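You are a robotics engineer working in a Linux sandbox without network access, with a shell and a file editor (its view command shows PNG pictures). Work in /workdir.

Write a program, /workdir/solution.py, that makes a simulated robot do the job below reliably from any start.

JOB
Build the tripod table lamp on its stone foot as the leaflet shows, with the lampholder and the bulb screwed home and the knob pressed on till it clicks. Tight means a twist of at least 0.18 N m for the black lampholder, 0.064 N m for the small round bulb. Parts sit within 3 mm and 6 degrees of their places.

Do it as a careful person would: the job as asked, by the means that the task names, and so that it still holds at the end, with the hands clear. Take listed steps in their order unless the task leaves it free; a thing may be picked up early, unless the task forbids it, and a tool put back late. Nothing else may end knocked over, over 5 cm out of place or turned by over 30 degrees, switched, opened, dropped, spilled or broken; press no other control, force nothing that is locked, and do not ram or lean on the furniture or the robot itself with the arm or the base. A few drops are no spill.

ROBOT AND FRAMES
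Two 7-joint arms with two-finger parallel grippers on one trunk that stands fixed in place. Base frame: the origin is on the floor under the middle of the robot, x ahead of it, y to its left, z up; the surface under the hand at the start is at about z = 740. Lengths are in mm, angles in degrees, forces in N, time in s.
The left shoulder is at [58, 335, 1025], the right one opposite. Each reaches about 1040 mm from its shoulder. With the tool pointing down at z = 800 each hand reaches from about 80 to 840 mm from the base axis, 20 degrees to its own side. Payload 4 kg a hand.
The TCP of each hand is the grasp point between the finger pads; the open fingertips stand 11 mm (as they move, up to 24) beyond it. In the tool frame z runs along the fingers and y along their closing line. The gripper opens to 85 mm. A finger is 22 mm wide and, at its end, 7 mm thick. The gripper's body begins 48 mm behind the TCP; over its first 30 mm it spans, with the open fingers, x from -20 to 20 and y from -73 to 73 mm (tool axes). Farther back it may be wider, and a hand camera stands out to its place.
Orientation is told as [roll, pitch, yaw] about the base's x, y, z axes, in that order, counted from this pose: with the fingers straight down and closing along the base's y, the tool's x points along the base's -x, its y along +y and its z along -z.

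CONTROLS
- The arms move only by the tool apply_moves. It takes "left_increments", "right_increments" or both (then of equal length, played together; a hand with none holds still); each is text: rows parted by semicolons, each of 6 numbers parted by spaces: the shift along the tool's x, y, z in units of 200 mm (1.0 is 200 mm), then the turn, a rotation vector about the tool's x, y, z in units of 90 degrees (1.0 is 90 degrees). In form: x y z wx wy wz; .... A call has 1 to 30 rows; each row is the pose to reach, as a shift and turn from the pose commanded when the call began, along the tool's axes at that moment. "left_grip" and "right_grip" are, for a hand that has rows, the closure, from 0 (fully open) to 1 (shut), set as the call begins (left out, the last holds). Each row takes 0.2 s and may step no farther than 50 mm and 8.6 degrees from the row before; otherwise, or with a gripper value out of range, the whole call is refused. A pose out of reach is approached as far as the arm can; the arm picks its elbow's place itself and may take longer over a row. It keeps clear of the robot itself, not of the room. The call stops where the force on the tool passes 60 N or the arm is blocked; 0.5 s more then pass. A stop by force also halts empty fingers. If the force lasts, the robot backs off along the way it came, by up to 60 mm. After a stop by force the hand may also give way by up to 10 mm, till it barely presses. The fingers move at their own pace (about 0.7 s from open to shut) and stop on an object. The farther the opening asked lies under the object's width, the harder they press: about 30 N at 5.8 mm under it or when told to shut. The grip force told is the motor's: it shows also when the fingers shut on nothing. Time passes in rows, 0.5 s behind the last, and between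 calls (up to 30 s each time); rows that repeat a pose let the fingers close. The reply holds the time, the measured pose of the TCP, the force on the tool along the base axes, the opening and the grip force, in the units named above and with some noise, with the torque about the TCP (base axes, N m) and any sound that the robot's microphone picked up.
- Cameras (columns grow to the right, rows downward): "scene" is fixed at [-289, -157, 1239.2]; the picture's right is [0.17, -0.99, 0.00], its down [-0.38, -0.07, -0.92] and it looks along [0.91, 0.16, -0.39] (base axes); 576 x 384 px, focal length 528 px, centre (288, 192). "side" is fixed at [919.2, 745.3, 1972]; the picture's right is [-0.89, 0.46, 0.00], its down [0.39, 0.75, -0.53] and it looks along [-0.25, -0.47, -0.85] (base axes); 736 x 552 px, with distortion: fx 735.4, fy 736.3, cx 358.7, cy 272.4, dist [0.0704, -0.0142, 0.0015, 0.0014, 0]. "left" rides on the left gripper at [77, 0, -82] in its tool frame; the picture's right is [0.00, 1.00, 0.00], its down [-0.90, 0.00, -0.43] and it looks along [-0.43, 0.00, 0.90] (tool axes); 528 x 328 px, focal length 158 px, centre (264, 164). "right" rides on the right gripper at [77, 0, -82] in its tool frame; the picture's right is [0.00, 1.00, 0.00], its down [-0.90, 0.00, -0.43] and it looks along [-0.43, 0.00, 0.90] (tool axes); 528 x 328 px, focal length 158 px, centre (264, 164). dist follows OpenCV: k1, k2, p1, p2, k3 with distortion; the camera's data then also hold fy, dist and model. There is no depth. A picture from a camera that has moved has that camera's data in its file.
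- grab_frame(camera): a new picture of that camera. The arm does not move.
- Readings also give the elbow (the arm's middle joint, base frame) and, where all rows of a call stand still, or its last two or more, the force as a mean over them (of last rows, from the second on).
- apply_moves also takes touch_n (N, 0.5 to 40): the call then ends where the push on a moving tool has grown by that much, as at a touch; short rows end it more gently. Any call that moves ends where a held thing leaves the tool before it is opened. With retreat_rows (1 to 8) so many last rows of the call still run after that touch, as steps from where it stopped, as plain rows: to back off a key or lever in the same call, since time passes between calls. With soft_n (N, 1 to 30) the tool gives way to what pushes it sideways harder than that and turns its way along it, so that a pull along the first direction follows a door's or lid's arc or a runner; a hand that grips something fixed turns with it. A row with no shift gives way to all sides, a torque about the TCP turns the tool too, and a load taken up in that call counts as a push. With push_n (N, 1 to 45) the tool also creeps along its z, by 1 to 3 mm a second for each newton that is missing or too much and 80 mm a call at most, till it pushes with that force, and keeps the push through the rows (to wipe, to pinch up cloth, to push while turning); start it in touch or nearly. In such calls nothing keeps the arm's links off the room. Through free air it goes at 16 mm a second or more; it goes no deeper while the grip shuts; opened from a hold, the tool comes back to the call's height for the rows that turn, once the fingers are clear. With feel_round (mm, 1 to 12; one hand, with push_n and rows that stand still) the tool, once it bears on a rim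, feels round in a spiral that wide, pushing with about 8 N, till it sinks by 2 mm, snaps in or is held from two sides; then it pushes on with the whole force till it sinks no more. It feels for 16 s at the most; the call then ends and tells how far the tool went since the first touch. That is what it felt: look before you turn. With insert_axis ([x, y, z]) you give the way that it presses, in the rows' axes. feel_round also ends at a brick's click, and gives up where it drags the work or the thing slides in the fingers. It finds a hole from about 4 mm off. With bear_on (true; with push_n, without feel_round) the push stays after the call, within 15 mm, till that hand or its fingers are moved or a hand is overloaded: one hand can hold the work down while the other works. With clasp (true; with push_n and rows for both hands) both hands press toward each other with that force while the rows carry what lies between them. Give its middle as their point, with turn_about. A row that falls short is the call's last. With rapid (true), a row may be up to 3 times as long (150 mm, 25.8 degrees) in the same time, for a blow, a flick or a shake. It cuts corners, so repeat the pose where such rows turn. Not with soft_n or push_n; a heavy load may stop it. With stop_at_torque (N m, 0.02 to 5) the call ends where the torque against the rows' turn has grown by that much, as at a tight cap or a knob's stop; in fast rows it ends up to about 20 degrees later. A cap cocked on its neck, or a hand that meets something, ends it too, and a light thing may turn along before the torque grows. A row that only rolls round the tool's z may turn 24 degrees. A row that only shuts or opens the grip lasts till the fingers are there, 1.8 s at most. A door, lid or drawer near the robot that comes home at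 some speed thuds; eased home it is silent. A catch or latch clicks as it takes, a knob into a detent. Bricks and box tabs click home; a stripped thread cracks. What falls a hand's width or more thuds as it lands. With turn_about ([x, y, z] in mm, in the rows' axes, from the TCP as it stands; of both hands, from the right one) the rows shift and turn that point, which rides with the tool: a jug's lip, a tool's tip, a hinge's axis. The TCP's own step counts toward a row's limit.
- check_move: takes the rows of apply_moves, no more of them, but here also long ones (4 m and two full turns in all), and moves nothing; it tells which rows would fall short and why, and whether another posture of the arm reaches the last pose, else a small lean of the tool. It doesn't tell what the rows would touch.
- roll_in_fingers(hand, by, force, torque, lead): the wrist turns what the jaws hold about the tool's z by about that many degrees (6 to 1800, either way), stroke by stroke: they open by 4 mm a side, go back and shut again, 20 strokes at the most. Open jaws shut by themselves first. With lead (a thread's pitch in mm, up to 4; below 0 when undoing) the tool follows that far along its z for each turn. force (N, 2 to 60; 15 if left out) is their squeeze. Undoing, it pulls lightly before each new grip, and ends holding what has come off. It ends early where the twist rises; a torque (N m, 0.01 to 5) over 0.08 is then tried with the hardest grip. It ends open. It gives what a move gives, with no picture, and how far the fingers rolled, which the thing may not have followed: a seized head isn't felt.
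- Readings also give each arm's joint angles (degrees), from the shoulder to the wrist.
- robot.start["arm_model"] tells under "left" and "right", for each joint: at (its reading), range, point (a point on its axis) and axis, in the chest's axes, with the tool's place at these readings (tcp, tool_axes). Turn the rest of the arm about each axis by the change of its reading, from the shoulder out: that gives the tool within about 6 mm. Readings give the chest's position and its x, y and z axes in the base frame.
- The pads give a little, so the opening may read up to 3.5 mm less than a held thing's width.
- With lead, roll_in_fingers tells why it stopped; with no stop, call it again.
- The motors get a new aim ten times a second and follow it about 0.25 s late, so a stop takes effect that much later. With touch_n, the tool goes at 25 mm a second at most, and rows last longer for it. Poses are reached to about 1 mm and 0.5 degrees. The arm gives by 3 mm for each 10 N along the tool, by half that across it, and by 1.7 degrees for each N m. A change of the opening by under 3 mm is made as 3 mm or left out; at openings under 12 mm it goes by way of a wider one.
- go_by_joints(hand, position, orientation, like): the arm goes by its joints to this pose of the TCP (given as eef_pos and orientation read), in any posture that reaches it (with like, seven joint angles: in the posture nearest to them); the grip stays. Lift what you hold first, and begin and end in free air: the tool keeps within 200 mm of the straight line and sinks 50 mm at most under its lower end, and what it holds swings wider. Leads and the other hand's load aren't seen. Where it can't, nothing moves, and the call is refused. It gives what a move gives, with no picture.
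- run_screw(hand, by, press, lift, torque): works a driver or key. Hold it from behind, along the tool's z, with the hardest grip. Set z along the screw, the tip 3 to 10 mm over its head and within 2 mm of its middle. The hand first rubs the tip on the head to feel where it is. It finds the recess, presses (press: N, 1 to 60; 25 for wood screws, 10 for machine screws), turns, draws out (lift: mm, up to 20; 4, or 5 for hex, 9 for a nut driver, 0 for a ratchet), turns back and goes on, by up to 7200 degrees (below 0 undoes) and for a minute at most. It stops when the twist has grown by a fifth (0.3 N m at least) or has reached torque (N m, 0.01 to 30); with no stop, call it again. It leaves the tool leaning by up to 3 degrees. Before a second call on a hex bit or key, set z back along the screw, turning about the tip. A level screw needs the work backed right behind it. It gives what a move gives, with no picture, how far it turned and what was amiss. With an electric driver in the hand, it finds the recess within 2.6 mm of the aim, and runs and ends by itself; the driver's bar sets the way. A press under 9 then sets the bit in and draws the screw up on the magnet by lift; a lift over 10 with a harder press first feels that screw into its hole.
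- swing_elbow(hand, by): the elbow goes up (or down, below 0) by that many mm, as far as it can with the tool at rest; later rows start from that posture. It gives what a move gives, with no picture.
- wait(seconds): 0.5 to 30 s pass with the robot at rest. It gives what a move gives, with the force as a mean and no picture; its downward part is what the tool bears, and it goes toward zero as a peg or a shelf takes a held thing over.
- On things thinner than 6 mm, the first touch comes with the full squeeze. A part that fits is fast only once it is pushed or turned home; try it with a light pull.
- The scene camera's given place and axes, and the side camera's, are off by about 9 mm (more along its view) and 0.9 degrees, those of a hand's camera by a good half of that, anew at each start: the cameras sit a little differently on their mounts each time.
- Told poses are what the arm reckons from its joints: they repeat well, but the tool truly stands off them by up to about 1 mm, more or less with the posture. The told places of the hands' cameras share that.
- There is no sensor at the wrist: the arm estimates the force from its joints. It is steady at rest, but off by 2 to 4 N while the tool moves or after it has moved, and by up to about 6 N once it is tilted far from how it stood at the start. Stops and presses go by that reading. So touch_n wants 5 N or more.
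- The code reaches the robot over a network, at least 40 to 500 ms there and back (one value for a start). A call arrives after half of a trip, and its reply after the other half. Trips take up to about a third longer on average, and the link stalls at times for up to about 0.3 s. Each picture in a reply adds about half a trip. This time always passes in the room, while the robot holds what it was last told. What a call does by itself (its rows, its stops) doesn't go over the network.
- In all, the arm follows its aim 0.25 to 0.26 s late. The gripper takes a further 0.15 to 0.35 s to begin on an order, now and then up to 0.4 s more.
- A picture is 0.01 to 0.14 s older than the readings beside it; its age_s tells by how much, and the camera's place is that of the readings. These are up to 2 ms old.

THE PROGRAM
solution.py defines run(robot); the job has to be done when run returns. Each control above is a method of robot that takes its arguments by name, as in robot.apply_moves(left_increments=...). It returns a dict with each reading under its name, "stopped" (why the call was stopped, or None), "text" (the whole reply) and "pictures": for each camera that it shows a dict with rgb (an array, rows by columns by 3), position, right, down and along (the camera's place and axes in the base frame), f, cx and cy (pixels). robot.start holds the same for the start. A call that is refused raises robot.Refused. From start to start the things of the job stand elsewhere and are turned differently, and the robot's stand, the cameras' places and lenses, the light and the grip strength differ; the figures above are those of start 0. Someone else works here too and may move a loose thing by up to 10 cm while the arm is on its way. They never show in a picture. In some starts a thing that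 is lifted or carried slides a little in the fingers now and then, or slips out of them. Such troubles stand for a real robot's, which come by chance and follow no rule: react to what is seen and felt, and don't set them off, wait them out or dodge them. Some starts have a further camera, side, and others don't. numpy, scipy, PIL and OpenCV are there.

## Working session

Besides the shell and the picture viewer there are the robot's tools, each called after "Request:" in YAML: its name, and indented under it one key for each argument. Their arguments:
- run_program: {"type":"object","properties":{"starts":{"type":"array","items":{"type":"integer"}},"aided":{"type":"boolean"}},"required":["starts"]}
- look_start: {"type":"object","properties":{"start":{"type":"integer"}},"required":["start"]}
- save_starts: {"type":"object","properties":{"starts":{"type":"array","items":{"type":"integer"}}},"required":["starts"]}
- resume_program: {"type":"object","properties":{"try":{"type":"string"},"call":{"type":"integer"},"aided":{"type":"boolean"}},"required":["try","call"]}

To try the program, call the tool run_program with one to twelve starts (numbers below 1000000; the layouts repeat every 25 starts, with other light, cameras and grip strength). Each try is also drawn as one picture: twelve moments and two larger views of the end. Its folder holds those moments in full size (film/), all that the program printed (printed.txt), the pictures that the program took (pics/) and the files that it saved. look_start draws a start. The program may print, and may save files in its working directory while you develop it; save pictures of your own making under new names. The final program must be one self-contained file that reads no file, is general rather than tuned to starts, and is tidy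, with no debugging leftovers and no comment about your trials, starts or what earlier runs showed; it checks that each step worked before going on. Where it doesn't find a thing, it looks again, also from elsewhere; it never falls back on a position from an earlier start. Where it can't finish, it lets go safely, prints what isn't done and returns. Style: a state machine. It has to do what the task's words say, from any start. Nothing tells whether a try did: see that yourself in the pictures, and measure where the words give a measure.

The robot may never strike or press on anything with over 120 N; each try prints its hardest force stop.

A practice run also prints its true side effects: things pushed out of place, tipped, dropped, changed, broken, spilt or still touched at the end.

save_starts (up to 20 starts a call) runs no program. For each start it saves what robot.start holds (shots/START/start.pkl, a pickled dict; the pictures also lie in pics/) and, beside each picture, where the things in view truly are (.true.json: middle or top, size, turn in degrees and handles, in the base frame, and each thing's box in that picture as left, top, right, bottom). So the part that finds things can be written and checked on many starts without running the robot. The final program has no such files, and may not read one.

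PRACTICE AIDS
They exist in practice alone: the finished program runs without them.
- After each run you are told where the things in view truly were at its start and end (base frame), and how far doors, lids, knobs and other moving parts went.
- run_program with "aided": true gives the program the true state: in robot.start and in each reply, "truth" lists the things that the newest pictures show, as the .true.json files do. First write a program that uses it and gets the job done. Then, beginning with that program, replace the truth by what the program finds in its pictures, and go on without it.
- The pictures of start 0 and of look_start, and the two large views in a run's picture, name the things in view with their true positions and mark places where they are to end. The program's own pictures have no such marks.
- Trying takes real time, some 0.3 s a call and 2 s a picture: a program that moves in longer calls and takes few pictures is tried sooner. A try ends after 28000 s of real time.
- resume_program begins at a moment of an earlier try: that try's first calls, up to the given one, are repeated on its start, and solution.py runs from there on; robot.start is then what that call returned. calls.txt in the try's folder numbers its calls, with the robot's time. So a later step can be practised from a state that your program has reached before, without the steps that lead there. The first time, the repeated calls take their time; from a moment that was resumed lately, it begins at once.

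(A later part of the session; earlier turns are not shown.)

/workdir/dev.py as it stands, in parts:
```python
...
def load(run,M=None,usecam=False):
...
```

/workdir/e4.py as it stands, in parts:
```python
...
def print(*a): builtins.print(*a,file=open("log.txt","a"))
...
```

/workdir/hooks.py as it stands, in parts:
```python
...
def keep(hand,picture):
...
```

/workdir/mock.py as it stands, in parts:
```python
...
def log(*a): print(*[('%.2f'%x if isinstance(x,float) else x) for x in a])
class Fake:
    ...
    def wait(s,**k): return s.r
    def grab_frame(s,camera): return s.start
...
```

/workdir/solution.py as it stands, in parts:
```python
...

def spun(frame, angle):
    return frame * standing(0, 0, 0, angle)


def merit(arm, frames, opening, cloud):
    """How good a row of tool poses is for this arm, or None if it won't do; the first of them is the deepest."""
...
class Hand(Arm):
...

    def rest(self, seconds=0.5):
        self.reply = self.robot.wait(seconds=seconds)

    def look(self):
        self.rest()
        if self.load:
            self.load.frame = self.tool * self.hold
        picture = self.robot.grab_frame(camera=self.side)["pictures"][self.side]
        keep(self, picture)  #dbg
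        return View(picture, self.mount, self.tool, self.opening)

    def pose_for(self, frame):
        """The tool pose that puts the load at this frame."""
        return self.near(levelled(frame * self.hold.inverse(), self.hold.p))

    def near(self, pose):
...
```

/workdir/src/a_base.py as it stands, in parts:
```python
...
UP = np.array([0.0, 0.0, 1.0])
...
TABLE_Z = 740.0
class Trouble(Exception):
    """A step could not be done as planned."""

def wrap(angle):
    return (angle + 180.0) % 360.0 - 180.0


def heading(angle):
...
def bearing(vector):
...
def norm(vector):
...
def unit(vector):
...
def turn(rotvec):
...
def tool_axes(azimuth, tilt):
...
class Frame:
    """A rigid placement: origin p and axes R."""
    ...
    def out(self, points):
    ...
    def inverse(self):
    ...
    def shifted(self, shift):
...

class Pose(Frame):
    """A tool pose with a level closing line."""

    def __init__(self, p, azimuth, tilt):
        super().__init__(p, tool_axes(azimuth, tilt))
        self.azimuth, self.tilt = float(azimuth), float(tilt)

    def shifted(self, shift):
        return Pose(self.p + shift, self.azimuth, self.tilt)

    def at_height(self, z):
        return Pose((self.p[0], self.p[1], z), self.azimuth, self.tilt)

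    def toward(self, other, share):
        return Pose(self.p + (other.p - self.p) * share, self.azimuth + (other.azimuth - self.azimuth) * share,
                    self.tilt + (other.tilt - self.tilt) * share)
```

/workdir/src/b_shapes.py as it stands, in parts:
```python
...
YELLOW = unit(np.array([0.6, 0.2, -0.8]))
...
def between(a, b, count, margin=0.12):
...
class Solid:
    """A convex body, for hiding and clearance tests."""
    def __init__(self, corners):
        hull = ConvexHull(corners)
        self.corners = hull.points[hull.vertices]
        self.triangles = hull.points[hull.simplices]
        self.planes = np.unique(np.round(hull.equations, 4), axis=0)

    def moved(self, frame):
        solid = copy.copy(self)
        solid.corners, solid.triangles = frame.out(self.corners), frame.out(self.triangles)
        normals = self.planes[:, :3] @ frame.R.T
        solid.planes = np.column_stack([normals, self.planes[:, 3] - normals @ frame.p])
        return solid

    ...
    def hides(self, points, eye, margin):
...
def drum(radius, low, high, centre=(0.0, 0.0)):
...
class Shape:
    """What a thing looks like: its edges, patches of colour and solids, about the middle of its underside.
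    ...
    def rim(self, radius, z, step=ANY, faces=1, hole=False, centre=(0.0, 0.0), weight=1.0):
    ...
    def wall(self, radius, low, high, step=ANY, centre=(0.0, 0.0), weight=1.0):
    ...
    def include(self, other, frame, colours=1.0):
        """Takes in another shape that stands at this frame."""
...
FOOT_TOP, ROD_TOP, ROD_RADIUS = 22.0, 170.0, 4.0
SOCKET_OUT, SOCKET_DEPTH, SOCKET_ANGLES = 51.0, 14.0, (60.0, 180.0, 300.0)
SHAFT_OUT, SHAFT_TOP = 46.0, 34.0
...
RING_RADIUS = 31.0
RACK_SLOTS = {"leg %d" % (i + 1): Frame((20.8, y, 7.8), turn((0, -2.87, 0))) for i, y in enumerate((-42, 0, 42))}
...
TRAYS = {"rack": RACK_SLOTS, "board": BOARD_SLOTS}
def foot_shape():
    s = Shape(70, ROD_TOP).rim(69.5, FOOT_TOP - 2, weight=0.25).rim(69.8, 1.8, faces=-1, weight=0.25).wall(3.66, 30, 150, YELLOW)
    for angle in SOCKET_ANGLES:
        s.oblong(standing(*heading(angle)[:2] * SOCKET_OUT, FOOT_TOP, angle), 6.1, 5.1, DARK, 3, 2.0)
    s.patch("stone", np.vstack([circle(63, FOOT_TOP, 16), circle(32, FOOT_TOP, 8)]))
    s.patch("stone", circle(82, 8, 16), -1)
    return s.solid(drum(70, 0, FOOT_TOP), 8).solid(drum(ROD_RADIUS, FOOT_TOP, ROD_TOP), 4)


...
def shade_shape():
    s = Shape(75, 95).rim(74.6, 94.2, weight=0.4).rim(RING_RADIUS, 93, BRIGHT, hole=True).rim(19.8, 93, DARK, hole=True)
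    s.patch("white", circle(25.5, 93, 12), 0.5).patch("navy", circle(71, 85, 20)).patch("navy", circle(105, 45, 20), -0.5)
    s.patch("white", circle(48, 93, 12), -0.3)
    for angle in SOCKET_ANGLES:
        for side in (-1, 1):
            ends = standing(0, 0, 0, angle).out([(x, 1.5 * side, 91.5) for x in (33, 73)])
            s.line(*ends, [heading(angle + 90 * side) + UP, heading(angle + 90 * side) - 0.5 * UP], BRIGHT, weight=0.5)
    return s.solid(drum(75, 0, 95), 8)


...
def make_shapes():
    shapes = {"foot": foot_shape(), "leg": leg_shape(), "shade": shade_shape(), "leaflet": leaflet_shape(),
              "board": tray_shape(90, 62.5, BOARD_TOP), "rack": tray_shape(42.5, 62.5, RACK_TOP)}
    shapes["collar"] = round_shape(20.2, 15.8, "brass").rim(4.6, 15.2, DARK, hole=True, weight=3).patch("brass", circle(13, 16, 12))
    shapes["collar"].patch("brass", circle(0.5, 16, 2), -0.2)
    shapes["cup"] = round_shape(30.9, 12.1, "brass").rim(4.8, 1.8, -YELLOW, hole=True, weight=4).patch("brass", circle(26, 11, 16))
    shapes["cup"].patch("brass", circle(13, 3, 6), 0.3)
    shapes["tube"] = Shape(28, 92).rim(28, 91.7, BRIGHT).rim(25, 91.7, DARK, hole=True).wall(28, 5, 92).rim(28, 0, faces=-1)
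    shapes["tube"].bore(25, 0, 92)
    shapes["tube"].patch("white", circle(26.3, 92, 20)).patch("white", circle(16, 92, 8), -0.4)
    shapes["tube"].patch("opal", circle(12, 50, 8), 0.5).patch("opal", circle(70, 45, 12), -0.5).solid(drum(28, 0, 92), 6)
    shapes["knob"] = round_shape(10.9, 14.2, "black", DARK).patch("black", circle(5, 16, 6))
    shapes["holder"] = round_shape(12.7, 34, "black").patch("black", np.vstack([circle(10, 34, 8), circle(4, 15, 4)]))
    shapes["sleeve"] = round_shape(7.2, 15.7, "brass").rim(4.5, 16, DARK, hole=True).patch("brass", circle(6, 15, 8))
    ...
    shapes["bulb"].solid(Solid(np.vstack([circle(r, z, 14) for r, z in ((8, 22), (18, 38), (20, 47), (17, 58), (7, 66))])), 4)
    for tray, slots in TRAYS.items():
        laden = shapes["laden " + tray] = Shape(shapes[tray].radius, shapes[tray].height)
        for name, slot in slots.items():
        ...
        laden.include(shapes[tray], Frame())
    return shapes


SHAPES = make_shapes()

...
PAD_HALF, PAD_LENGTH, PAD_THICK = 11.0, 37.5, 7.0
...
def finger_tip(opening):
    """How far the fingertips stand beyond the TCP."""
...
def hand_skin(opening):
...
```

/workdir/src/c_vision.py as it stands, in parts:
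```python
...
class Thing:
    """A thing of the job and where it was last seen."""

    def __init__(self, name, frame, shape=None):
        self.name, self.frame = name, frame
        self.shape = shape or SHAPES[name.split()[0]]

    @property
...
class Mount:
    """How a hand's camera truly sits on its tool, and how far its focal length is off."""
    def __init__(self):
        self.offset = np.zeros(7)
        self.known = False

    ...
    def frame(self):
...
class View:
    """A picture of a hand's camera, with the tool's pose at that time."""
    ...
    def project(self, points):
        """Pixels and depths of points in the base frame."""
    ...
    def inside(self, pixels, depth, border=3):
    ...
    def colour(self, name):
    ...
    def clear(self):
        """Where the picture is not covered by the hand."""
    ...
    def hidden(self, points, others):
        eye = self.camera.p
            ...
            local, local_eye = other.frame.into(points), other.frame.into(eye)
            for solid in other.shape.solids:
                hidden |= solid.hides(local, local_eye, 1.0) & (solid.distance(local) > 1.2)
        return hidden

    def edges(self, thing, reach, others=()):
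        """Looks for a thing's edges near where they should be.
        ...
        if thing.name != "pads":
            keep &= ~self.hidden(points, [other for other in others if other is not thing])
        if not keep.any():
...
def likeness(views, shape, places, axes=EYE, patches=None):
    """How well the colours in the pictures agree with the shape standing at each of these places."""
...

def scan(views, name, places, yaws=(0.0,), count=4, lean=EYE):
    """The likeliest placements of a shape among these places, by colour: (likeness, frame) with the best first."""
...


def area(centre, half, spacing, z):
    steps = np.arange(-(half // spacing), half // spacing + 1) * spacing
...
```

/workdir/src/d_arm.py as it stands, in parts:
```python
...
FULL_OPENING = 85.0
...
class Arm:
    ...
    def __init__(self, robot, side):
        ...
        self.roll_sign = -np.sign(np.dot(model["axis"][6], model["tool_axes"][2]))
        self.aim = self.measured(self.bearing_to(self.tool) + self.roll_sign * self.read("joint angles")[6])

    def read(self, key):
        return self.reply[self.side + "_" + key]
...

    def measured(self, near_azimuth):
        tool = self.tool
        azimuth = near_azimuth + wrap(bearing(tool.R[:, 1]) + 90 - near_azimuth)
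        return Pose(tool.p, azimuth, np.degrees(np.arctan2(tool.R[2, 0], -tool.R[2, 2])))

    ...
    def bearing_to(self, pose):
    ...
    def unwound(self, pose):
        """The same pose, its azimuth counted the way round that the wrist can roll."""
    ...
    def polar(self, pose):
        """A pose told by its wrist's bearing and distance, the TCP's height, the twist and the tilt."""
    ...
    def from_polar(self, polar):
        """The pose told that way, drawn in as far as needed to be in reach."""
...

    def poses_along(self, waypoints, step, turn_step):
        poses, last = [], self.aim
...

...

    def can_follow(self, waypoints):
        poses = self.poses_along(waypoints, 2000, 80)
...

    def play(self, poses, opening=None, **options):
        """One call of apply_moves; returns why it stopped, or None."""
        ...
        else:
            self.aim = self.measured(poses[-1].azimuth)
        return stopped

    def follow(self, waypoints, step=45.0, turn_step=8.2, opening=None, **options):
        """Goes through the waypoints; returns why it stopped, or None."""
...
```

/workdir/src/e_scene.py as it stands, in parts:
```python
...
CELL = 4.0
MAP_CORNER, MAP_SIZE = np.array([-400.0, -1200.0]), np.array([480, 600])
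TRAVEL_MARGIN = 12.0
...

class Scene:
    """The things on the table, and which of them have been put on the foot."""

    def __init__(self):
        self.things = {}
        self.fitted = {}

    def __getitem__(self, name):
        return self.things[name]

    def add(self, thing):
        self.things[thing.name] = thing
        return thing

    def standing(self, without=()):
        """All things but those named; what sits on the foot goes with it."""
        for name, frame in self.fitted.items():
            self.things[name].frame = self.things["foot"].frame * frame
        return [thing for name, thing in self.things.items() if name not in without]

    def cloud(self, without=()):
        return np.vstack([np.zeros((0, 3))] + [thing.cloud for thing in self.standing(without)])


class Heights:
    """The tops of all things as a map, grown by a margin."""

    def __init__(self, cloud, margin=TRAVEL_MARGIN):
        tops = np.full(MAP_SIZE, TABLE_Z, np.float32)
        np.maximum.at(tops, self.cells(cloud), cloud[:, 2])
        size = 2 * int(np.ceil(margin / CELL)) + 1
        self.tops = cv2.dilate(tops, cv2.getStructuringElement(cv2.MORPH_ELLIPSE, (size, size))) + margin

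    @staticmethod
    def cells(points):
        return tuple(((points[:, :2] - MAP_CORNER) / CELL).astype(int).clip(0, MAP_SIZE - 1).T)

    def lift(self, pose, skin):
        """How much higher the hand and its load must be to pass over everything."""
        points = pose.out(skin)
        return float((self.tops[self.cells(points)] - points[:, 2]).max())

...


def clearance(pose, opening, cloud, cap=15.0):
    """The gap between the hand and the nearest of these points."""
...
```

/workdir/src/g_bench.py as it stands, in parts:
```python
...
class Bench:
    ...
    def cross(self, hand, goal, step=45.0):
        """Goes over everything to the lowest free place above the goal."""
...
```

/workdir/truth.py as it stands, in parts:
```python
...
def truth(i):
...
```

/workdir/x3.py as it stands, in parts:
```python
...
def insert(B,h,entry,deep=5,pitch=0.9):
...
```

View /workdir/tmp/m.png

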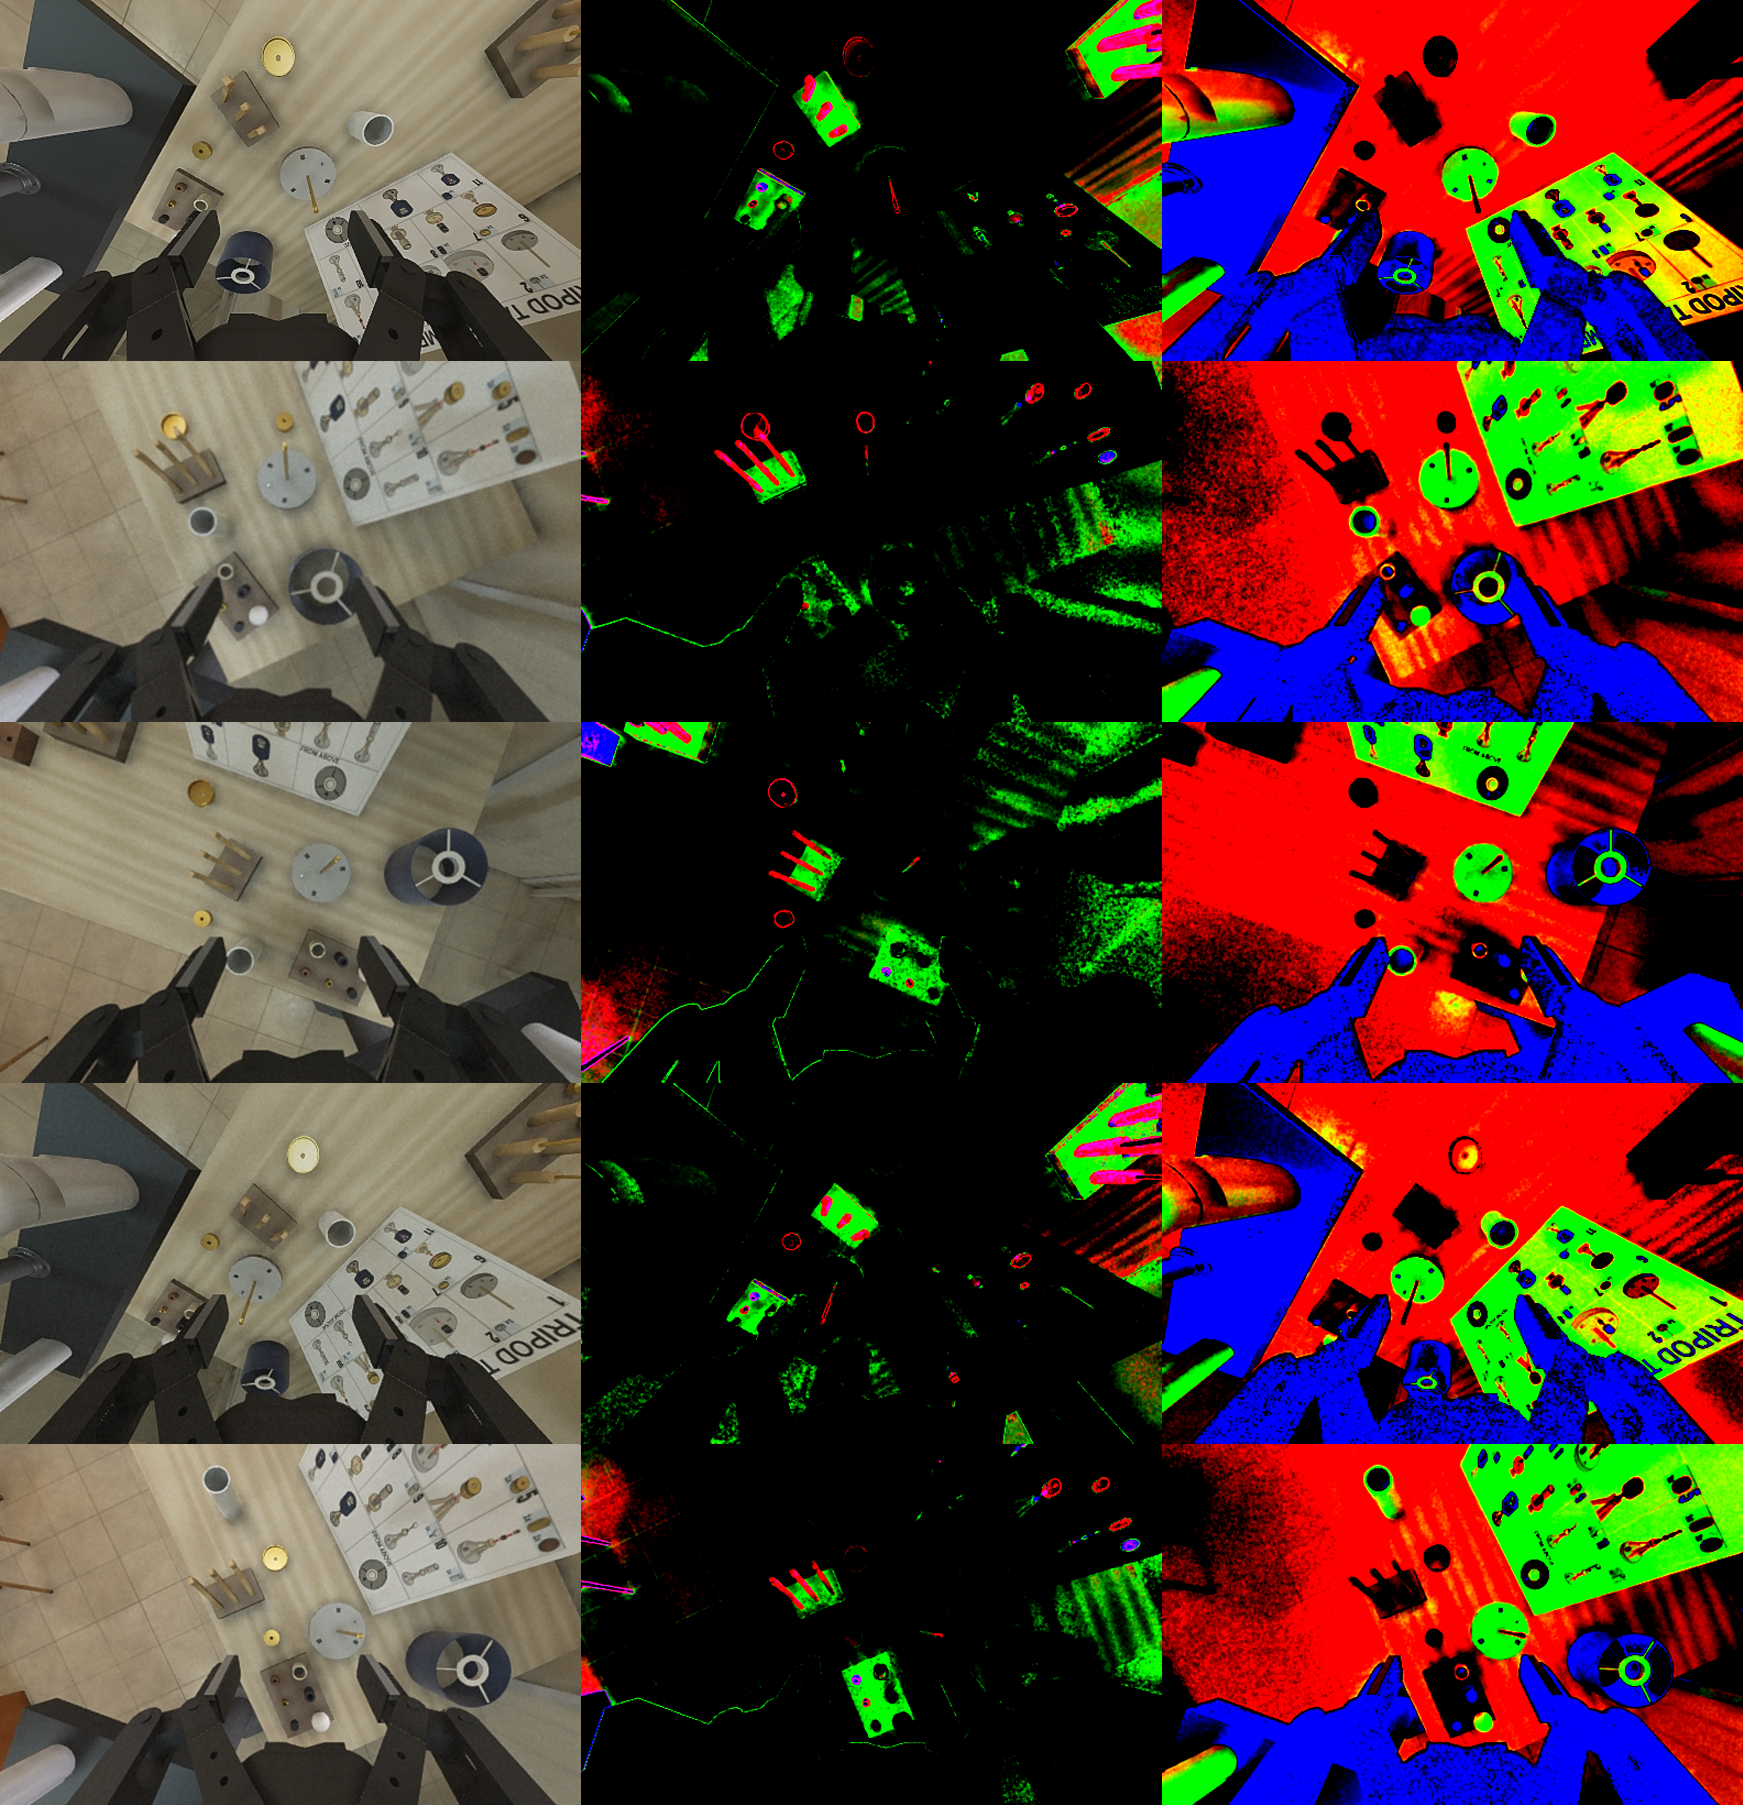

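```bash
cd /workdir; cp -r src tmp/src_old; python3 - <<'EOF'
import re
# ---- shapes
s=open('src/b_shapes.py').read()
i=s.index('    for tray, slots in TRAYS.items():'); j=s.index('    return shapes\n\n\nSHAPES')
s=s[:i]+'''    shapes["shaft"] = Shape(3, 12).rim(3, SHAFT_TOP, centre=(SHAFT_OUT, 0)).wall(3, FOOT_TOP, SHAFT_TOP, centre=(SHAFT_OUT, 0))
'''+s[j:]
s=s.replace('''.wall(3.66, 30, 150, YELLOW)
''','''.wall(3.66, 30, 150, YELLOW)
    s.wall(3.9, 157, 168)
''')
s=s.replace('''    return s.solid(drum(75, 0, 95), 8)''','''    for angle in range(0, 360, 20):
        s.solid(Solid([heading(angle + a) * r + UP * z for a in (0, 20) for r in (73, 75.5) for z in (0, 95)]), 8)
    return s.solid(drum(RING_RADIUS, 82, 93), 8)''')
open('src/b_shapes.py','w').write(s)
# ---- vision
s=open('src/c_vision.py').read()
s=s.replace('''    def __init__(self, name, frame, shape=None):
        self.name, self.frame = name, frame
        self.shape = shape or SHAPES[name.split()[0]]
''','''    def __init__(self, name, frame, shape=None, members=()):
        self.name, self.frame, self.members = name, frame, {name, *members}
        self.shape = shape or SHAPES[name.split()[0]]

    def at(self, frame):
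        return Thing(self.name, frame, self.shape, self.members)
''')
s=s.replace('''            keep &= ~self.hidden(points, [other for other in others if other is not thing])''','''            keep &= ~self.hidden(points, [thing] + [other for other in others if other.name not in thing.members])''')
s=s.replace('''            for solid in other.shape.solids:
                hidden |= solid.hides(local, local_eye, 1.0) & (solid.distance(local) > 1.2)
''','''            rays = unit(local - local_eye)
            for solid in other.shape.solids:
                near = np.linalg.norm(np.cross(rays, solid.middle - local_eye), axis=1) < solid.extent + 2
                if near.any():
                    hidden[near] |= solid.hides(local[near], local_eye, 1.0) & (solid.distance(local[near]) > 1.2)
''')
i=s.index('def scan('); j=s.index('def area(')
s=s[:i]+'''def scan(views, shape, places, turns, count=3):
    """The likeliest frames of a shape among these places and turns, by colour."""
    rough_patches = [(colour, points[::max(1, len(points) // 4)], weight) for colour, points, weight in shape.patches[:2]]
    found = []
    for axes in turns:
        rough = likeness(views, shape, places, axes, rough_patches)
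        likely = places[np.argsort(-rough)[:300 + 3000 // len(turns)]]
        scores = likeness(views, shape, likely, axes)
        found += [(scores[i], likely[i], axes) for i in np.argsort(-scores)[:200]]
    best = []
    for _, place, axes in sorted(found, key=lambda entry: -entry[0]):
        if all(norm(place - other.p) > 0.5 * max(shape.radius, 15) for other in best):
            best.append(Frame(place, axes))
            if len(best) == count:
                break
    return best


def yaws(angles):
    return [turn((0, 0, angle)) for angle in angles]


def lightness(views, points):
    """The mean lightness that the pictures show at these points."""
    total, count = 0.0, 1e-6
    for view in views:
        pixels, depth = view.project(points)
        u, v = np.moveaxis(np.round(pixels.clip(0, view.size - 1)).astype(int), -1, 0)
        trust = view.inside(pixels, depth) * view.clear()[v, u] / np.maximum(depth, 100) ** 2 * 1e5
        total, count = total + view.tones[v, u, 0] * trust, count + trust
    return total / count


def turn_by_marks(views, thing, radii, z, sign):
    """Turns a thing so that its three marks lie where the pictures are lightest (sign 1) or darkest (sign -1)."""
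    angles = np.arange(-60, 60, 1.5)
    marks = np.array([[heading(angle + mark) * r + UP * z for mark in SOCKET_ANGLES for r in radii] for angle in angles])
    thing.frame = spun(thing.frame, angles[np.argmax(sign * lightness(views, thing.frame.out(marks)).mean(axis=1))])


def turn_by_shaft(views, foot):
    """Turns the foot by thirds till its shaft is where the pictures show one; tells whether that was plain to see."""
    frames = [spun(foot.frame, angle) for angle in (0, 120, 240)]
    strengths = [np.concatenate([view.edges(Thing("shaft", frame), 1.5, [foot])[3] for view in views]) for frame in frames]
    marks = np.array([np.median(strength) if len(strength) else 0.0 for strength in strengths])
    foot.frame = frames[marks.argmax()]
    log("shaft", marks)  #dbg
    return marks.max() > 1.8 * np.median(marks) + 1


'''+s[j:]
open('src/c_vision.py','w').write(s)
s=open('src/b_shapes.py').read()
s=s.replace('''        self.planes = np.unique(np.round(hull.equations, 4), axis=0)
''','''        self.planes = np.unique(np.round(hull.equations, 4), axis=0)
        self.middle = self.corners.mean(axis=0)
        self.extent = np.linalg.norm(self.corners - self.middle, axis=1).max()
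''')
s=s.replace('''        solid.corners, solid.triangles = frame.out(self.corners), frame.out(self.triangles)''','''        solid.corners, solid.triangles, solid.middle = frame.out(self.corners), frame.out(self.triangles), frame.out(self.middle)''')
open('src/b_shapes.py','w').write(s)
s=open('src/a_base.py').read()
s=s.replace('''class Pose(Frame):''','''def spun(frame, angle):
    return frame * standing(0, 0, 0, angle)


class Pose(Frame):''')
s=s.replace('''def wrap(angle):''','''class Dropped(Trouble):
    """What was held has left the fingers."""


def wrap(angle):''')
open('src/a_base.py','w').write(s)
# ---- arm
s=open('src/d_arm.py').read()
s=s.replace('''        self.aim = self.measured(self.bearing_to(self.tool) + self.roll_sign * self.read("joint angles")[6])

    def read''','''        self.aim = self.measured()
        self.clicked = False

    def read''')
s=s.replace('''    def measured(self, near_azimuth):
        tool = self.tool
        azimuth = near_azimuth + wrap(bearing(tool.R[:, 1]) + 90 - near_azimuth)
''','''    def measured(self):
        tool = self.tool
        rough = self.bearing_to(tool) + self.roll_sign * self.read("joint angles")[6]
        azimuth = rough + wrap(bearing(tool.R[:, 1]) + 90 - rough)
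''')
i=s.index('    def can_follow'); j=s.index('    def play')
s=s[:i]+s[j:]
s=s.replace('''            self.aim = self.measured(poses[-1].azimuth)
        return stopped''','''            self.aim = self.measured()
        self.clicked |= any(sound in self.reply["text"] for sound in ("snap", "click"))
        if stopped and "left the tool" in stopped:
            raise Dropped("it slipped out of the %s hand" % self.side)
        return stopped''')
s+='''
    def rest(self, seconds=0.5):
        self.reply = self.robot.wait(seconds=seconds)

    def reset_aim(self):
        """In free air: makes the pose that is measured the one that is commanded."""
        pose = self.measured()
        angles = Rotation.from_matrix(pose.R @ np.diag([-1.0, 1.0, -1.0])).as_euler("xyz", degrees=True)
        try:
            self.reply = self.robot.go_by_joints(hand=self.side, position=pose.p.tolist(), orientation=angles.tolist(),
                                                 like=list(self.read("joint angles")))
        except self.robot.Refused:
            log("reset refused")  #dbg
        self.aim = pose
'''
s=s.replace('''    def poses_along(''','''    def within_reach(self, pose, least=8.0):
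        """The nearest pose at the same height that is easy to reach, or None."""
        way, distance, z, twist, tilt = self.polar(self.unwound(pose))
        for change in sorted(range(-400, 400, 10), key=abs):
            for turned in (twist, 0.7 * twist):
                nearer = self.from_polar((way, distance + change, z, turned, tilt))
                if self.ease(nearer) >= least:
                    return nearer
        return None

    def poses_along(''')
open('src/d_arm.py','w').write(s)
# ---- scene
s=open('src/e_scene.py').read()
i=s.index('class Scene:'); j=s.index('    @staticmethod')
s=s[:i]+'''class Scene:
    """The things on the table. A rider stands in a tray or on the foot, and goes where that goes."""

    def __init__(self):
        self.things, self.riders = {}, {}
        self.unseen_top = TABLE_Z + SHAPES["leaflet"].height

    def __getitem__(self, name):
        return self.things[name]

    def copy(self):
        scene = copy.copy(self)
        scene.things, scene.riders = {name: thing.at(thing.frame) for name, thing in self.things.items()}, dict(self.riders)
        return scene

    def place(self, name, frame):
        """The thing stands by itself at this frame."""
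        self.riders.pop(name, None)
        self.things.setdefault(name, Thing(name, frame)).frame = frame
        for rider, (base, slot) in self.riders.items():
            if base == name:
                self.things[rider].frame = frame * slot

    def seat(self, name, base, slot):
        self.place(name, self.things[base].frame * slot)
        self.riders[name] = (base, slot)

    def base_of(self, name):
        return self.riders[name][0] if name in self.riders else name

    def slots(self, base):
        return {name: slot for name, (other, slot) in self.riders.items() if other == base}

    def group(self, name):
        """The thing together with what it stands in and what stands in that, as one."""
        base = self.things[self.base_of(name)]
        return joined(base.name, base.frame, self.slots(base.name))

    def groups(self, without=()):
        return [self.group(name) for name in self.things if name not in self.riders and name not in without]

    def standing(self, without=()):
        return [thing for name, thing in self.things.items() if name not in without]

    def cloud(self, without=()):
        return np.vstack([np.zeros((0, 3))] + [thing.cloud for thing in self.standing(without)])


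def joined(base, frame, slots):
    pieces = [(SHAPES[name.split()[0]], slot, 0.5) for name, slot in slots.items()]
    pieces.insert(len(pieces) if base in TRAYS else 0, (SHAPES[base.split()[0]], Frame(), 1.0))
    shape = Shape(SHAPES[base.split()[0]].radius, max(piece.height + slot.p[2] for piece, slot, _ in pieces))
    for piece in pieces:
        shape.include(*piece)
    return Thing(base, frame, shape, slots)


class Heights:
    """The tops of all things as a map, grown by a margin."""

    def __init__(self, cloud, floor=TABLE_Z, margin=TRAVEL_MARGIN):
        tops = np.full(MAP_SIZE, floor, np.float32)
        np.maximum.at(tops, self.cells(cloud), cloud[:, 2])
        size = 2 * int(np.ceil(margin / CELL)) + 1
        self.tops = cv2.dilate(tops, cv2.getStructuringElement(cv2.MORPH_ELLIPSE, (size, size))) + margin

    def free(self, places):
        """Which of these places on the table have nothing on them."""
        return self.tops[self.cells(places)] <= self.tops.min() + 2

'''+s[j:]
open('src/e_scene.py','w').write(s)
EOF
cat > src/f_hands.py <<'EOF'


# ---------------------------------------------------------------- parts and grips

TILTS = {25: 0, 15: 2, 35: 3, 0: 6, 45: 8, 55: 14, -15: 16}
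ROUND = np.arange(0, 360, 15)
HOLDER_SEAT = 160.4
HOLDER_TOP = HOLDER_SEAT + 34


class Part:
    """How a part is held and where it goes.

    It is `width` wide in the fingers, whose lowest corner is `low` above its underside and which bear
    `bearing_at` above that. The levels are those of its underside above the table: it passes over the
    lamp at `top`, meets its mate at `mouth`, comes to `rest`, and after screwing or pressing is at `seat`.
    """

    def __init__(self, width, low, bearing_at, top, mouth, rest, seat=None, spins=ROUND, tilts=TILTS, slack=16.0):
        self.width, self.low, self.bearing_at = width, low, bearing_at
        self.top, self.mouth, self.rest, self.seat = top, mouth, rest, seat or rest
        self.spins, self.tilts, self.wide = spins, tilts, min(FULL_OPENING, width + slack)

    def grips(self):
        """The ways to hold it, as (cost, the tool in the part's frame)."""
        for tilt, cost in self.tilts.items():
            side, t = (1 if tilt >= 0 else -1), np.radians(abs(tilt))
            ahead = (PAD_HALF - 0.1 * abs(tilt) - self.bearing_at * np.sin(t)) / np.cos(t)
            R = tool_axes(0, tilt)
            grip = Frame(np.array([-side * ahead, 0, self.low]) - R @ (-side * PAD_HALF, 0, finger_tip(self.width)), R)
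            for half_turn in (0, 180)[:1 if self.spins is ROUND else 2]:
                yield cost, standing(0, 0, 0, half_turn) * grip

    def paths(self, scene):
        """The ways onto the foot, as frames of the part on the foot: from its seat up to where it comes in."""
        return [[standing(0, 0, z) for z in (self.seat, self.top + 14)]]


class Knob(Part):
    def paths(self, scene):
        return [[standing(SHAFT_OUT, 0, z) for z in (self.seat, self.top + 25)]]


class Leg(Part):
    def grips(self):
        for lean, cost in ((15, 0), (7, 1), (25, 1), (0, 3), (35, 5), (-10, 8), (-20, 12)):
            for x, z, extra in ((-26, 84, 0), (-31, 93, 2), (-35, 103, 5)):
                for azimuth, tilt, blind in ((0, -lean, 0), (180, lean, 3)):
                    R = tool_axes(azimuth, tilt)
                    yield cost + extra + blind, Frame(np.array([x, 0, z]) - R[:, 2] * (finger_tip(self.width) - 11), R)

    def paths(self, scene):
        taken = [slot.yaw for name, slot in scene.slots("foot").items() if name in RACK_SLOTS]
        return [[standing(0, 0, 0, angle) * standing(SOCKET_OUT + x, 0, z) for x, z in ((0, self.seat), (0, self.top + 10), (16, self.top + 22))]
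                for angle in SOCKET_ANGLES if all(abs(wrap(angle - other)) > 30 for other in taken)]


LEG = Leg(10, 0, 0, FOOT_TOP, FOOT_TOP, FOOT_TOP - SOCKET_DEPTH, spins=(0,), slack=10)
FOOT = Part(8, 135, 12, 0, 0, 0, slack=22)
PARTS = {
    "knob": Knob(22, 4, 7, SHAFT_TOP, SHAFT_TOP, 24.5, 23, tilts={15: 0, 25: 2, 35: 6}),
    "leg 1": LEG,
    "leg 2": LEG,
    "leg 3": LEG,
    "collar": Part(41, 2.5, 8, ROD_TOP, ROD_TOP - 12, 109.6),
    "bead": Part(26, 2.5, 6, ROD_TOP, ROD_TOP, 125.6),
    "sleeve": Part(15, 3, 8, ROD_TOP, ROD_TOP, 141.5),
    "cup": Part(62, 2, 6, ROD_TOP, ROD_TOP, 157.5),
    "holder": Part(26, 17, 9, ROD_TOP, ROD_TOP, 166.2, HOLDER_SEAT, tilts={0: 0}),
    "cover": Part(33, 15, 10, HOLDER_TOP, HOLDER_TOP, HOLDER_SEAT),
    "bulb": Part(39, 36, 11, HOLDER_TOP, HOLDER_TOP, 186.3, 177, tilts={0: 0}),
    "tube": Part(56, 66, 14, 244, ROD_TOP, HOLDER_SEAT, slack=22),
    "shade": Part(62, 83, 10, 253, 173, 162, spins=(0, 120, 240), slack=18),
}
THREADS = {"holder": (1.25, 0.34), "bulb": (2.8, 0.125)}  # lead in mm, tightening torque in N m


def levelled(frame, pivot=(0, 0, 0)):
    """The nearest pose with a level closing line that leaves this point of the tool where it is."""
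    pose = Pose(frame.p, bearing(frame.R[:, 1]) + 90, np.degrees(np.arctan2(frame.R[2, 0], -frame.R[2, 2])))
    return pose.shifted(frame.out(pivot) - pose.out(pivot))


def merit(arm, frames, opening, cloud, beat=-1e3):
    """How good a row of tool poses is for this arm, or None if it won't do or can't beat a given merit."""
    poses = [levelled(frame) for frame in frames]
    ease = min(arm.ease(pose) for pose in poses)
    worth = -14 * np.exp(-max(ease, 0) / 18) - abs(arm.twist(poses[0])) / 60
    if ease < 0 or worth < beat:
        return None
    room = clearance(poses[0], opening, cloud)
    for a, b in zip(poses, poses[1:]):
        steps = int(norm(b.p - a.p) / 14) + 1
        for i in range(steps):
            if room < 0.5:
                return None
            room = min(room, clearance(a.shifted((b.p - a.p) * (i + 1) / steps), opening, cloud))
    return None if room < 0.5 else worth - 20 * np.exp(-room / 3)


def best_path(arm, paths, grip, opening, cloud):
    """Of these paths of a part, the best for the arm that holds it with this grip: (merit, path), or None."""
    best = None
    for path in sorted(paths, key=lambda path: abs(arm.twist(levelled(path[0] * grip)))):
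        worth = merit(arm, [frame * grip for frame in path], opening, cloud, best[0] if best else -1e3)
        if worth is not None and (not best or worth > best[0]):
            best = (worth, path)
    return best


class Plan:
    """Who takes a part and how: the grip, the part's turn where it is taken, and its path on the foot."""

    def __init__(self, worth, hand, grip, spin, path):
        self.worth, self.hand, self.grip, self.spin, self.path = worth, hand, grip, spin, path


def plan_put(scene, name, hand, grip):
    part, foot = PARTS[name], scene["foot"].frame
    paths = [[foot * spun(frame, spin) for frame in path] for path in part.paths(scene) for spin in part.spins]
    best = best_path(hand, paths, grip, part.wide, scene.cloud([name]))
    return best and (best[0], [foot.inverse() * frame for frame in best[1]])


def plan_part(scene, name, hands):
    """The best way to take a part and put it on the foot, or None."""
    thing, part, cloud = scene[name], PARTS[name], scene.cloud([name])
    lifts = [[spun(thing.frame, spin).shifted(UP * z) for z in (0, 35)] for spin in part.spins]
    best = None
    for (cost, grip), hand in itertools.product(sorted(part.grips(), key=lambda way: way[0]), hands):
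        cost += 0 if hand.mount.fitted else 3
        take = (not best or -cost - 1 > best.worth) and best_path(hand, lifts, grip, part.wide, cloud)
        put = take and (not best or take[0] - cost - 0.5 > best.worth) and plan_put(scene, name, hand, grip)
        if put and (not best or take[0] + put[0] - cost > best.worth):
            best = Plan(take[0] + put[0] - cost, hand, grip, take[1][0].yaw - thing.frame.yaw, put[1])
    return best


def plan_shift(scene, site, hands):
    """The best way to carry the bare foot by its rod to a site, or None."""
    foot, cloud = scene["foot"].frame, scene.cloud(["foot"])
    low = cloud[cloud[:, 2] < TABLE_Z + 130, :2]
    least = min(FOOT_ROOM, np.linalg.norm(low - foot.p[:2], axis=1).min() - 1)
    if min(np.linalg.norm(low - place[:2], axis=1).min() for place in between(foot.p, site.p, 6, 0)) < least:
        return None
    paths = [[spun(frame, spin) for frame in (foot, foot.shifted(UP * 30), site.shifted(UP * 30), site)] for spin in ROUND]
    ways = [(best_path(hand, paths, grip, FOOT.wide, cloud), cost, hand, grip) for cost, grip in FOOT.grips() for hand in hands]
    plans = [Plan(way[0] - cost, hand, grip, way[1][0].yaw - foot.yaw, way[1]) for way, cost, hand, grip in ways if way]
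    return max(plans, key=lambda plan: plan.worth, default=None)


def rehearse(scene, site, hands, beat):
    """The merit of the hardest step with the foot at this site, or None if it does not beat the one given."""
    scene, worst = scene.copy(), 0.0
    scene.place("foot", site)
    for index, name in enumerate(["bulb"] + list(PARTS)):
        plan = plan_part(scene, name, hands)
        if not plan or plan.worth <= beat:
            return None
        worst = min(worst, plan.worth)
        if index:
            scene.seat(name, "foot", plan.path[0])
    return worst


FOOT_ROOM = 82.0
GOOD_ENOUGH = -17.0


def choose_site(scene, hands):
    """Where to build: where the foot stands if all can be reached there, else as near to that as will do."""
    foot = scene["foot"].frame
    middle = bearing(np.mean([hand.shoulder for hand in hands], axis=0) - foot.p)
    shifts = [(0, 0)] + list(itertools.product((15, 30, 45, 60, 75, 90, 105), middle + np.array([0, 25, -25, 50, -50, 80, -80])))
    sites = [(shift / 9 + abs(spin) / 10 + 3 * bool(shift or spin), spun(foot, spin).shifted(heading(way) * shift))
             for shift, way in shifts for spin in (0, 25, -25, 55)]
    best = (-60.0, None)
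    for cost, site in sorted(sites, key=lambda entry: entry[0]):
        if best[0] + cost > GOOD_ENOUGH:
            break
        worst = rehearse(scene, site, hands, best[0] + cost + 0.5)
        if worst is not None and (not cost or plan_shift(scene, site, hands)):
            best = (worst - cost, site)
            log("site", cost, site.p - foot.p, site.yaw - foot.yaw, worst)  #dbg
    return best[1]


class Hand(Arm):
    """An arm with its camera and what it holds."""

    def __init__(self, robot, side):
        super().__init__(robot, side)
        self.mount = Mount()
        self.load, self.hold = None, None

    @property
    def skin(self):
        points = hand_skin(self.opening)
        return np.vstack([points, self.hold.out(self.load.shape.cloud)]) if self.load else points

    @property
    def carried(self):
        """Where the load is, by the arm's readings."""
        return self.tool * self.hold

    def look(self):
        self.rest()
        if self.load:
            self.load.frame = self.carried
        picture = self.robot.grab_frame(camera=self.side)["pictures"][self.side]
        keep(self, picture)  #dbg
        return View(picture, self.mount, self.tool, self.opening)

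    def pose_for(self, frame):
        """The tool pose that puts the load at this frame."""
        return self.near(levelled(frame * self.hold.inverse(), self.hold.p))

    def near(self, pose):
        return Pose(pose.p, self.aim.azimuth + wrap(pose.azimuth - self.aim.azimuth), pose.tilt)

    def parked(self):
        return self.from_polar((50 * self.outward, 340, 1100, 0, 0))

    def move(self, *waypoints, **options):
        stopped = self.follow([self.near(pose) for pose in waypoints], **options)
        if stopped:
            raise Trouble("the %s hand was stopped: %s" % (self.side, stopped))

    def lower(self, pose, force=7.0, step=1.5):
        """Goes toward a pose till it touches something; tells whether it did."""
        return bool(self.follow([self.near(pose)], step=step, touch_n=force))

    def rise(self, by, step=10.0):
        """Goes straight up, as far as the arm reaches."""
        top = next((up for up in np.arange(by, 0, -3.0) if self.ease(self.aim.shifted(UP * up)) > -3), 0.0)
        self.move(self.aim.shifted(UP * top), step=step)
EOF
sed -i 's/        self.known = False/        self.known = self.fitted = False/' src/c_vision.py
cat > h5.py <<'EOF'
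from mock import *
def full_scene(i):
    T=truth(i); S=Scene(); S.unseen_top=740
    for t in T:
        k=next((k for k in('foot','rack','board','collar','cup','tube','shade','leaflet') if k in t['name']),None)
        if k=='leaflet': continue
        if k: S.place(k,standing(*t['centre'][:2],740,t['yaw']-(90 if k in('foot','shade') else 0)))
    if 'rack' not in S.things or 'board' not in S.things: return None
    for tray,slots in TRAYS.items():
        for n,f in slots.items(): S.seat(n,tray,f)
    return S
if __name__=='__main__':
  for i in eval(sys.argv[1]):
    S=full_scene(i)
    if S is None: continue
    R=Fake(i); H=[Hand(R,'left'),Hand(R,'right')]; t0=time.time()
    min(H,key=lambda h:norm(h.shoulder-S['foot'].frame.p)).mount.fitted=True
    site=choose_site(S,H); t1=time.time()
    if site is None: print(i,'NONE'); continue
    S.place('foot',site); out=[]
    for n in PARTS:
        p=plan_part(S,n,H); p.hand.mount.fitted=True; S.seat(n,'foot',p.path[0]); g=levelled(p.grip); out.append('%s:%s%d%s(%.0f)'%(n[:4],p.hand.side[0],g.tilt,'i' if abs(wrap(g.azimuth))>90 else '',p.worth))
    print(i,'%.0fs'%(t1-t0),' '.join(out))
EOF
mv src/g_bench.py tmp/g_bench_old.py; timeout 550 python3 h5.py "range(25)"
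```

```text
site 8.83 [-29.97   1.37   0.  ] -25.00 -35.41
site 8.83 [-27.74 -11.43   0.  ] -25.00 -26.92
site 10.50 [-44.95   2.05   0.  ] -25.00 -19.90
site 10.50 [-41.61 -17.14   0.  ] -25.00 -19.29
site 12.17 [-59.94   2.73   0.  ] -25.00 -16.26
0 70s knob:r14(-13) leg :l-25(-11) leg :l-25(-9) leg :r25i(-16) coll:r25(-2) bead:l25(-13) slee:l14(-14) cup:l25(-1) hold:r0(-3) cove:l25(-5) bulb:r0(-1) tube:l25(-1) shad:r25(-3)
site 6.33 [-28.43   9.58   0.  ] 0.00 -20.29
site 6.33 [-29.81  -3.33   0.  ] 0.00 -19.01
site 8.00 [-42.64  14.37   0.  ] 0.00 -15.55
1 18s knob:r14(-12) leg :r14i(-9) leg :r14i(-12) leg :r7i(-15) coll:r35(-6) bead:r14(-15) slee:r14(-16) cup:r25(-2) hold:r0(-3) cove:r25(-5) bulb:r0(-3) tube:r25(-1) shad:r25(-3)
site 0.00 [0. 0. 0.] 0.00 -19.03
2 2s knob:r14(-11) leg :r25i(-10) leg :l-25(-14) leg :r25i(-19) coll:l25(-2) bead:l25(-12) slee:l25(-13) cup:l25(-1) hold:r0(-3) cove:l25(-4) bulb:r0(-3) tube:l25(-2) shad:r25(-2)
site 0.00 [0. 0. 0.] 0.00 -21.68
3 3s knob:l14(-20) leg :l-25(-7) leg :l-25(-7) leg :l7i(-8) coll:r35(-9) bead:r25(-19) slee:r35(-16) cup:l14(-8) hold:l0(-4) cove:r35(-9) bulb:l0(-1) tube:l25(-2) shad:l25(-3)
site 0.00 [0. 0. 0.] 0.00 -34.98
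site 4.67 [-12.03  -8.96   0.  ] 0.00 -28.15
site 4.67 [ -5.94 -13.77   0.  ] 0.00 -21.74
site 5.50 [0. 0. 0.] 25.00 -15.01
5 13s knob:r14(-12) leg :r14i(-8) leg :r14i(-12) leg :r7i(-10) coll:r25(-2) bead:r14(-14) slee:r14(-15) cup:r25(-1) hold:r0(-3) cove:r25(-5) bulb:r0(-2) tube:r25(-2) shad:r25(-3)
site 0.00 [0. 0. 0.] 0.00 -17.58
6 2s knob:l14(-14) leg :l-35(-15) leg :l-25(-8) leg :l-14(-6) coll:r25(-6) bead:r25(-15) slee:r25(-14) cup:l14(-4) hold:l0(-3) cove:r25(-7) bulb:l0(-1) tube:l25(-2) shad:l25i(-2)
site 0.00 [0. 0. 0.] 0.00 -16.81
7 2s knob:l14(-15) leg :l14i(-13) leg :l-14(-11) leg :l-14(-7) coll:l25(-4) bead:l14(-17) slee:l14(-16) cup:r35(-9) hold:l0(-4) cove:l14(-7) bulb:l0(-1) tube:l25(-2) shad:l25i(-2)
site 9.67 [-50.1   33.02   0.  ] 0.00 -39.60
site 10.50 [-44.52   6.57   0.  ] 25.00 -21.23
site 10.50 [-43.12 -12.86   0.  ] 25.00 -20.38
site 12.17 [-59.36   8.76   0.  ] 25.00 -15.24
8 53s knob:r14(-15) leg :r25i(-10) leg :l-25(-13) leg :r25i(-15) coll:l25(-2) bead:l25(-13) slee:l25(-14) cup:l25(-1) hold:r0(-3) cove:l25(-4) bulb:r0(-2) tube:l35(-4) shad:r25(-3)
site 0.00 [0. 0. 0.] 0.00 -14.91
9 2s knob:r14(-15) leg :r14i(-9) leg :r14i(-12) leg :r7i(-10) coll:r25(-2) bead:r14(-15) slee:r14(-15) cup:r25(-3) hold:r0(-3) cove:r25(-6) bulb:r0(-2) tube:r25(-3) shad:r25i(-3)
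site 0.00 [0. 0. 0.] 0.00 -20.39
11 2s knob:l14(-14) leg :l-25(-7) leg :l-25(-7) leg :l-14(-7) coll:l25(-4) bead:r35(-20) slee:r35(-15) cup:l25(-4) hold:l0(-3) cove:l14(-8) bulb:l0(-1) tube:l25(-3) shad:l25(-3)
site 7.17 [-14.79   2.5    0.  ] 25.00 -20.16
site 8.83 [-29.58   5.01   0.  ] 25.00 -14.57
13 29s knob:r14(-12) leg :r25i(-11) leg :r25i(-12) leg :l-14(-15) coll:l25(-2) bead:l25(-13) slee:l25(-14) cup:l25(-1) hold:r0(-3) cove:l25(-4) bulb:r0(-2) tube:r25(-2) shad:r25(-2)
site 0.00 [0. 0. 0.] 0.00 -27.63
14 88s knob:l14(-13) leg :l7i(-15) leg :l-14(-13) leg :l-14(-7) coll:r45(-18) bead:r45(-26) slee:l14(-20) cup:l14(-5) hold:l0(-3) cove:l14(-8) bulb:l0(-1) tube:l25(-2) shad:l25(-3)
15 NONE
site 0.00 [0. 0. 0.] 0.00 -21.69
16 7s knob:l14(-10) leg :l-25(-9) leg :l-25(-10) leg :l0(-22) coll:l25(-2) bead:l25(-13) slee:l14(-13) cup:l25(-2) hold:l0(-5) cove:l25(-5) bulb:l0(-6) tube:l25(-1) shad:l25i(-2)
site 13.50 [-44.97   1.76   0.  ] 55.00 -29.90
site 13.83 [-74.94   2.93   0.  ] 25.00 -16.97
17 60s knob:r14(-10) leg :l14i(-13) leg :l-14(-14) leg :r35i(-17) coll:l25(-2) bead:r14(-13) slee:r14(-13) cup:l45(-12) hold:r0(-3) cove:l25(-4) bulb:r0(-1) tube:r25(-1) shad:l25(-2)
site 4.67 [-14.98  -0.78   0.  ] 0.00 -41.57
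site 4.67 [-13.9    5.63   0.  ] 0.00 -40.57
site 6.33 [-29.96  -1.55   0.  ] 0.00 -36.61
site 6.33 [-27.81  11.26   0.  ] 0.00 -35.64
site 8.00 [-41.71  16.88   0.  ] 0.00 -27.24
site 9.67 [-59.92  -3.1    0.  ] 0.00 -18.16
site 9.67 [-55.62  22.51   0.  ] 0.00 -14.53
18 38s knob:l14(-11) leg :l-25(-9) leg :l-25(-9) leg :l-7(-15) coll:l25(-3) bead:l25(-14) slee:l14(-13) cup:l25(-1) hold:l0(-3) cove:l25(-5) bulb:l0(-1) tube:l25(-1) shad:l25i(-1)
site 0.00 [0. 0. 0.] 0.00 -20.07
19 2s knob:l14(-14) leg :r35i(-20) leg :l-7(-14) leg :l-14(-6) coll:l25(-4) bead:r25(-15) slee:r25(-15) cup:l14(-5) hold:l0(-3) cove:r25(-7) bulb:l0(-1) tube:l25(-2) shad:l25i(-3)
site 0.00 [0. 0. 0.] 0.00 -20.49
20 2s knob:l14(-10) leg :l-25(-8) leg :l-25(-9) leg :l0(-20) coll:l25(-2) bead:l25(-12) slee:l14(-13) cup:l25(-1) hold:l0(-4) cove:l25(-5) bulb:l0(-3) tube:l25(-2) shad:l35i(-4)
site 0.00 [0. 0. 0.] 0.00 -16.72
21 2s knob:r14(-16) leg :l-14(-9) leg :l-25(-8) leg :l7i(-8) coll:r25(-2) bead:r25(-14) slee:r25(-13) cup:l14(-5) hold:l0(-3) cove:r25(-5) bulb:l0(-0) tube:l25(-2) shad:l25(-2)
site 4.67 [-14.95   1.21   0.  ] 0.00 -34.31
site 6.33 [-29.9    2.42   0.  ] 0.00 -20.55
site 8.00 [-44.85   3.63   0.  ] 0.00 -16.74
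22 25s knob:r14(-9) leg :r25i(-10) leg :l-25(-11) leg :r-25(-17) coll:l25(-1) bead:l25(-12) slee:l14(-13) cup:l25(-1) hold:r0(-3) cove:r25(-5) bulb:r0(-3) tube:r25(-1) shad:l25i(-2)
site 0.00 [0. 0. 0.] 0.00 -15.79
23 2s knob:l14(-11) leg :r14i(-9) leg :l25i(-10) leg :r-14(-12) coll:l25(-2) bead:l25(-12) slee:l14(-13) cup:l25(-1) hold:r0(-3) cove:l25(-4) bulb:r0(-6) tube:r25(-1) shad:l25(-2)
site 5.50 [0. 0. 0.] 25.00 -15.53
24 7s knob:r14(-11) leg :r14i(-9) leg :r25i(-10) leg :r14i(-16) coll:r25(-3) bead:r14(-14) slee:r14(-15) cup:r25(-1) hold:r0(-2) cove:r25(-5) bulb:r0(-1) tube:l35(-10) shad:r25(-2)
```

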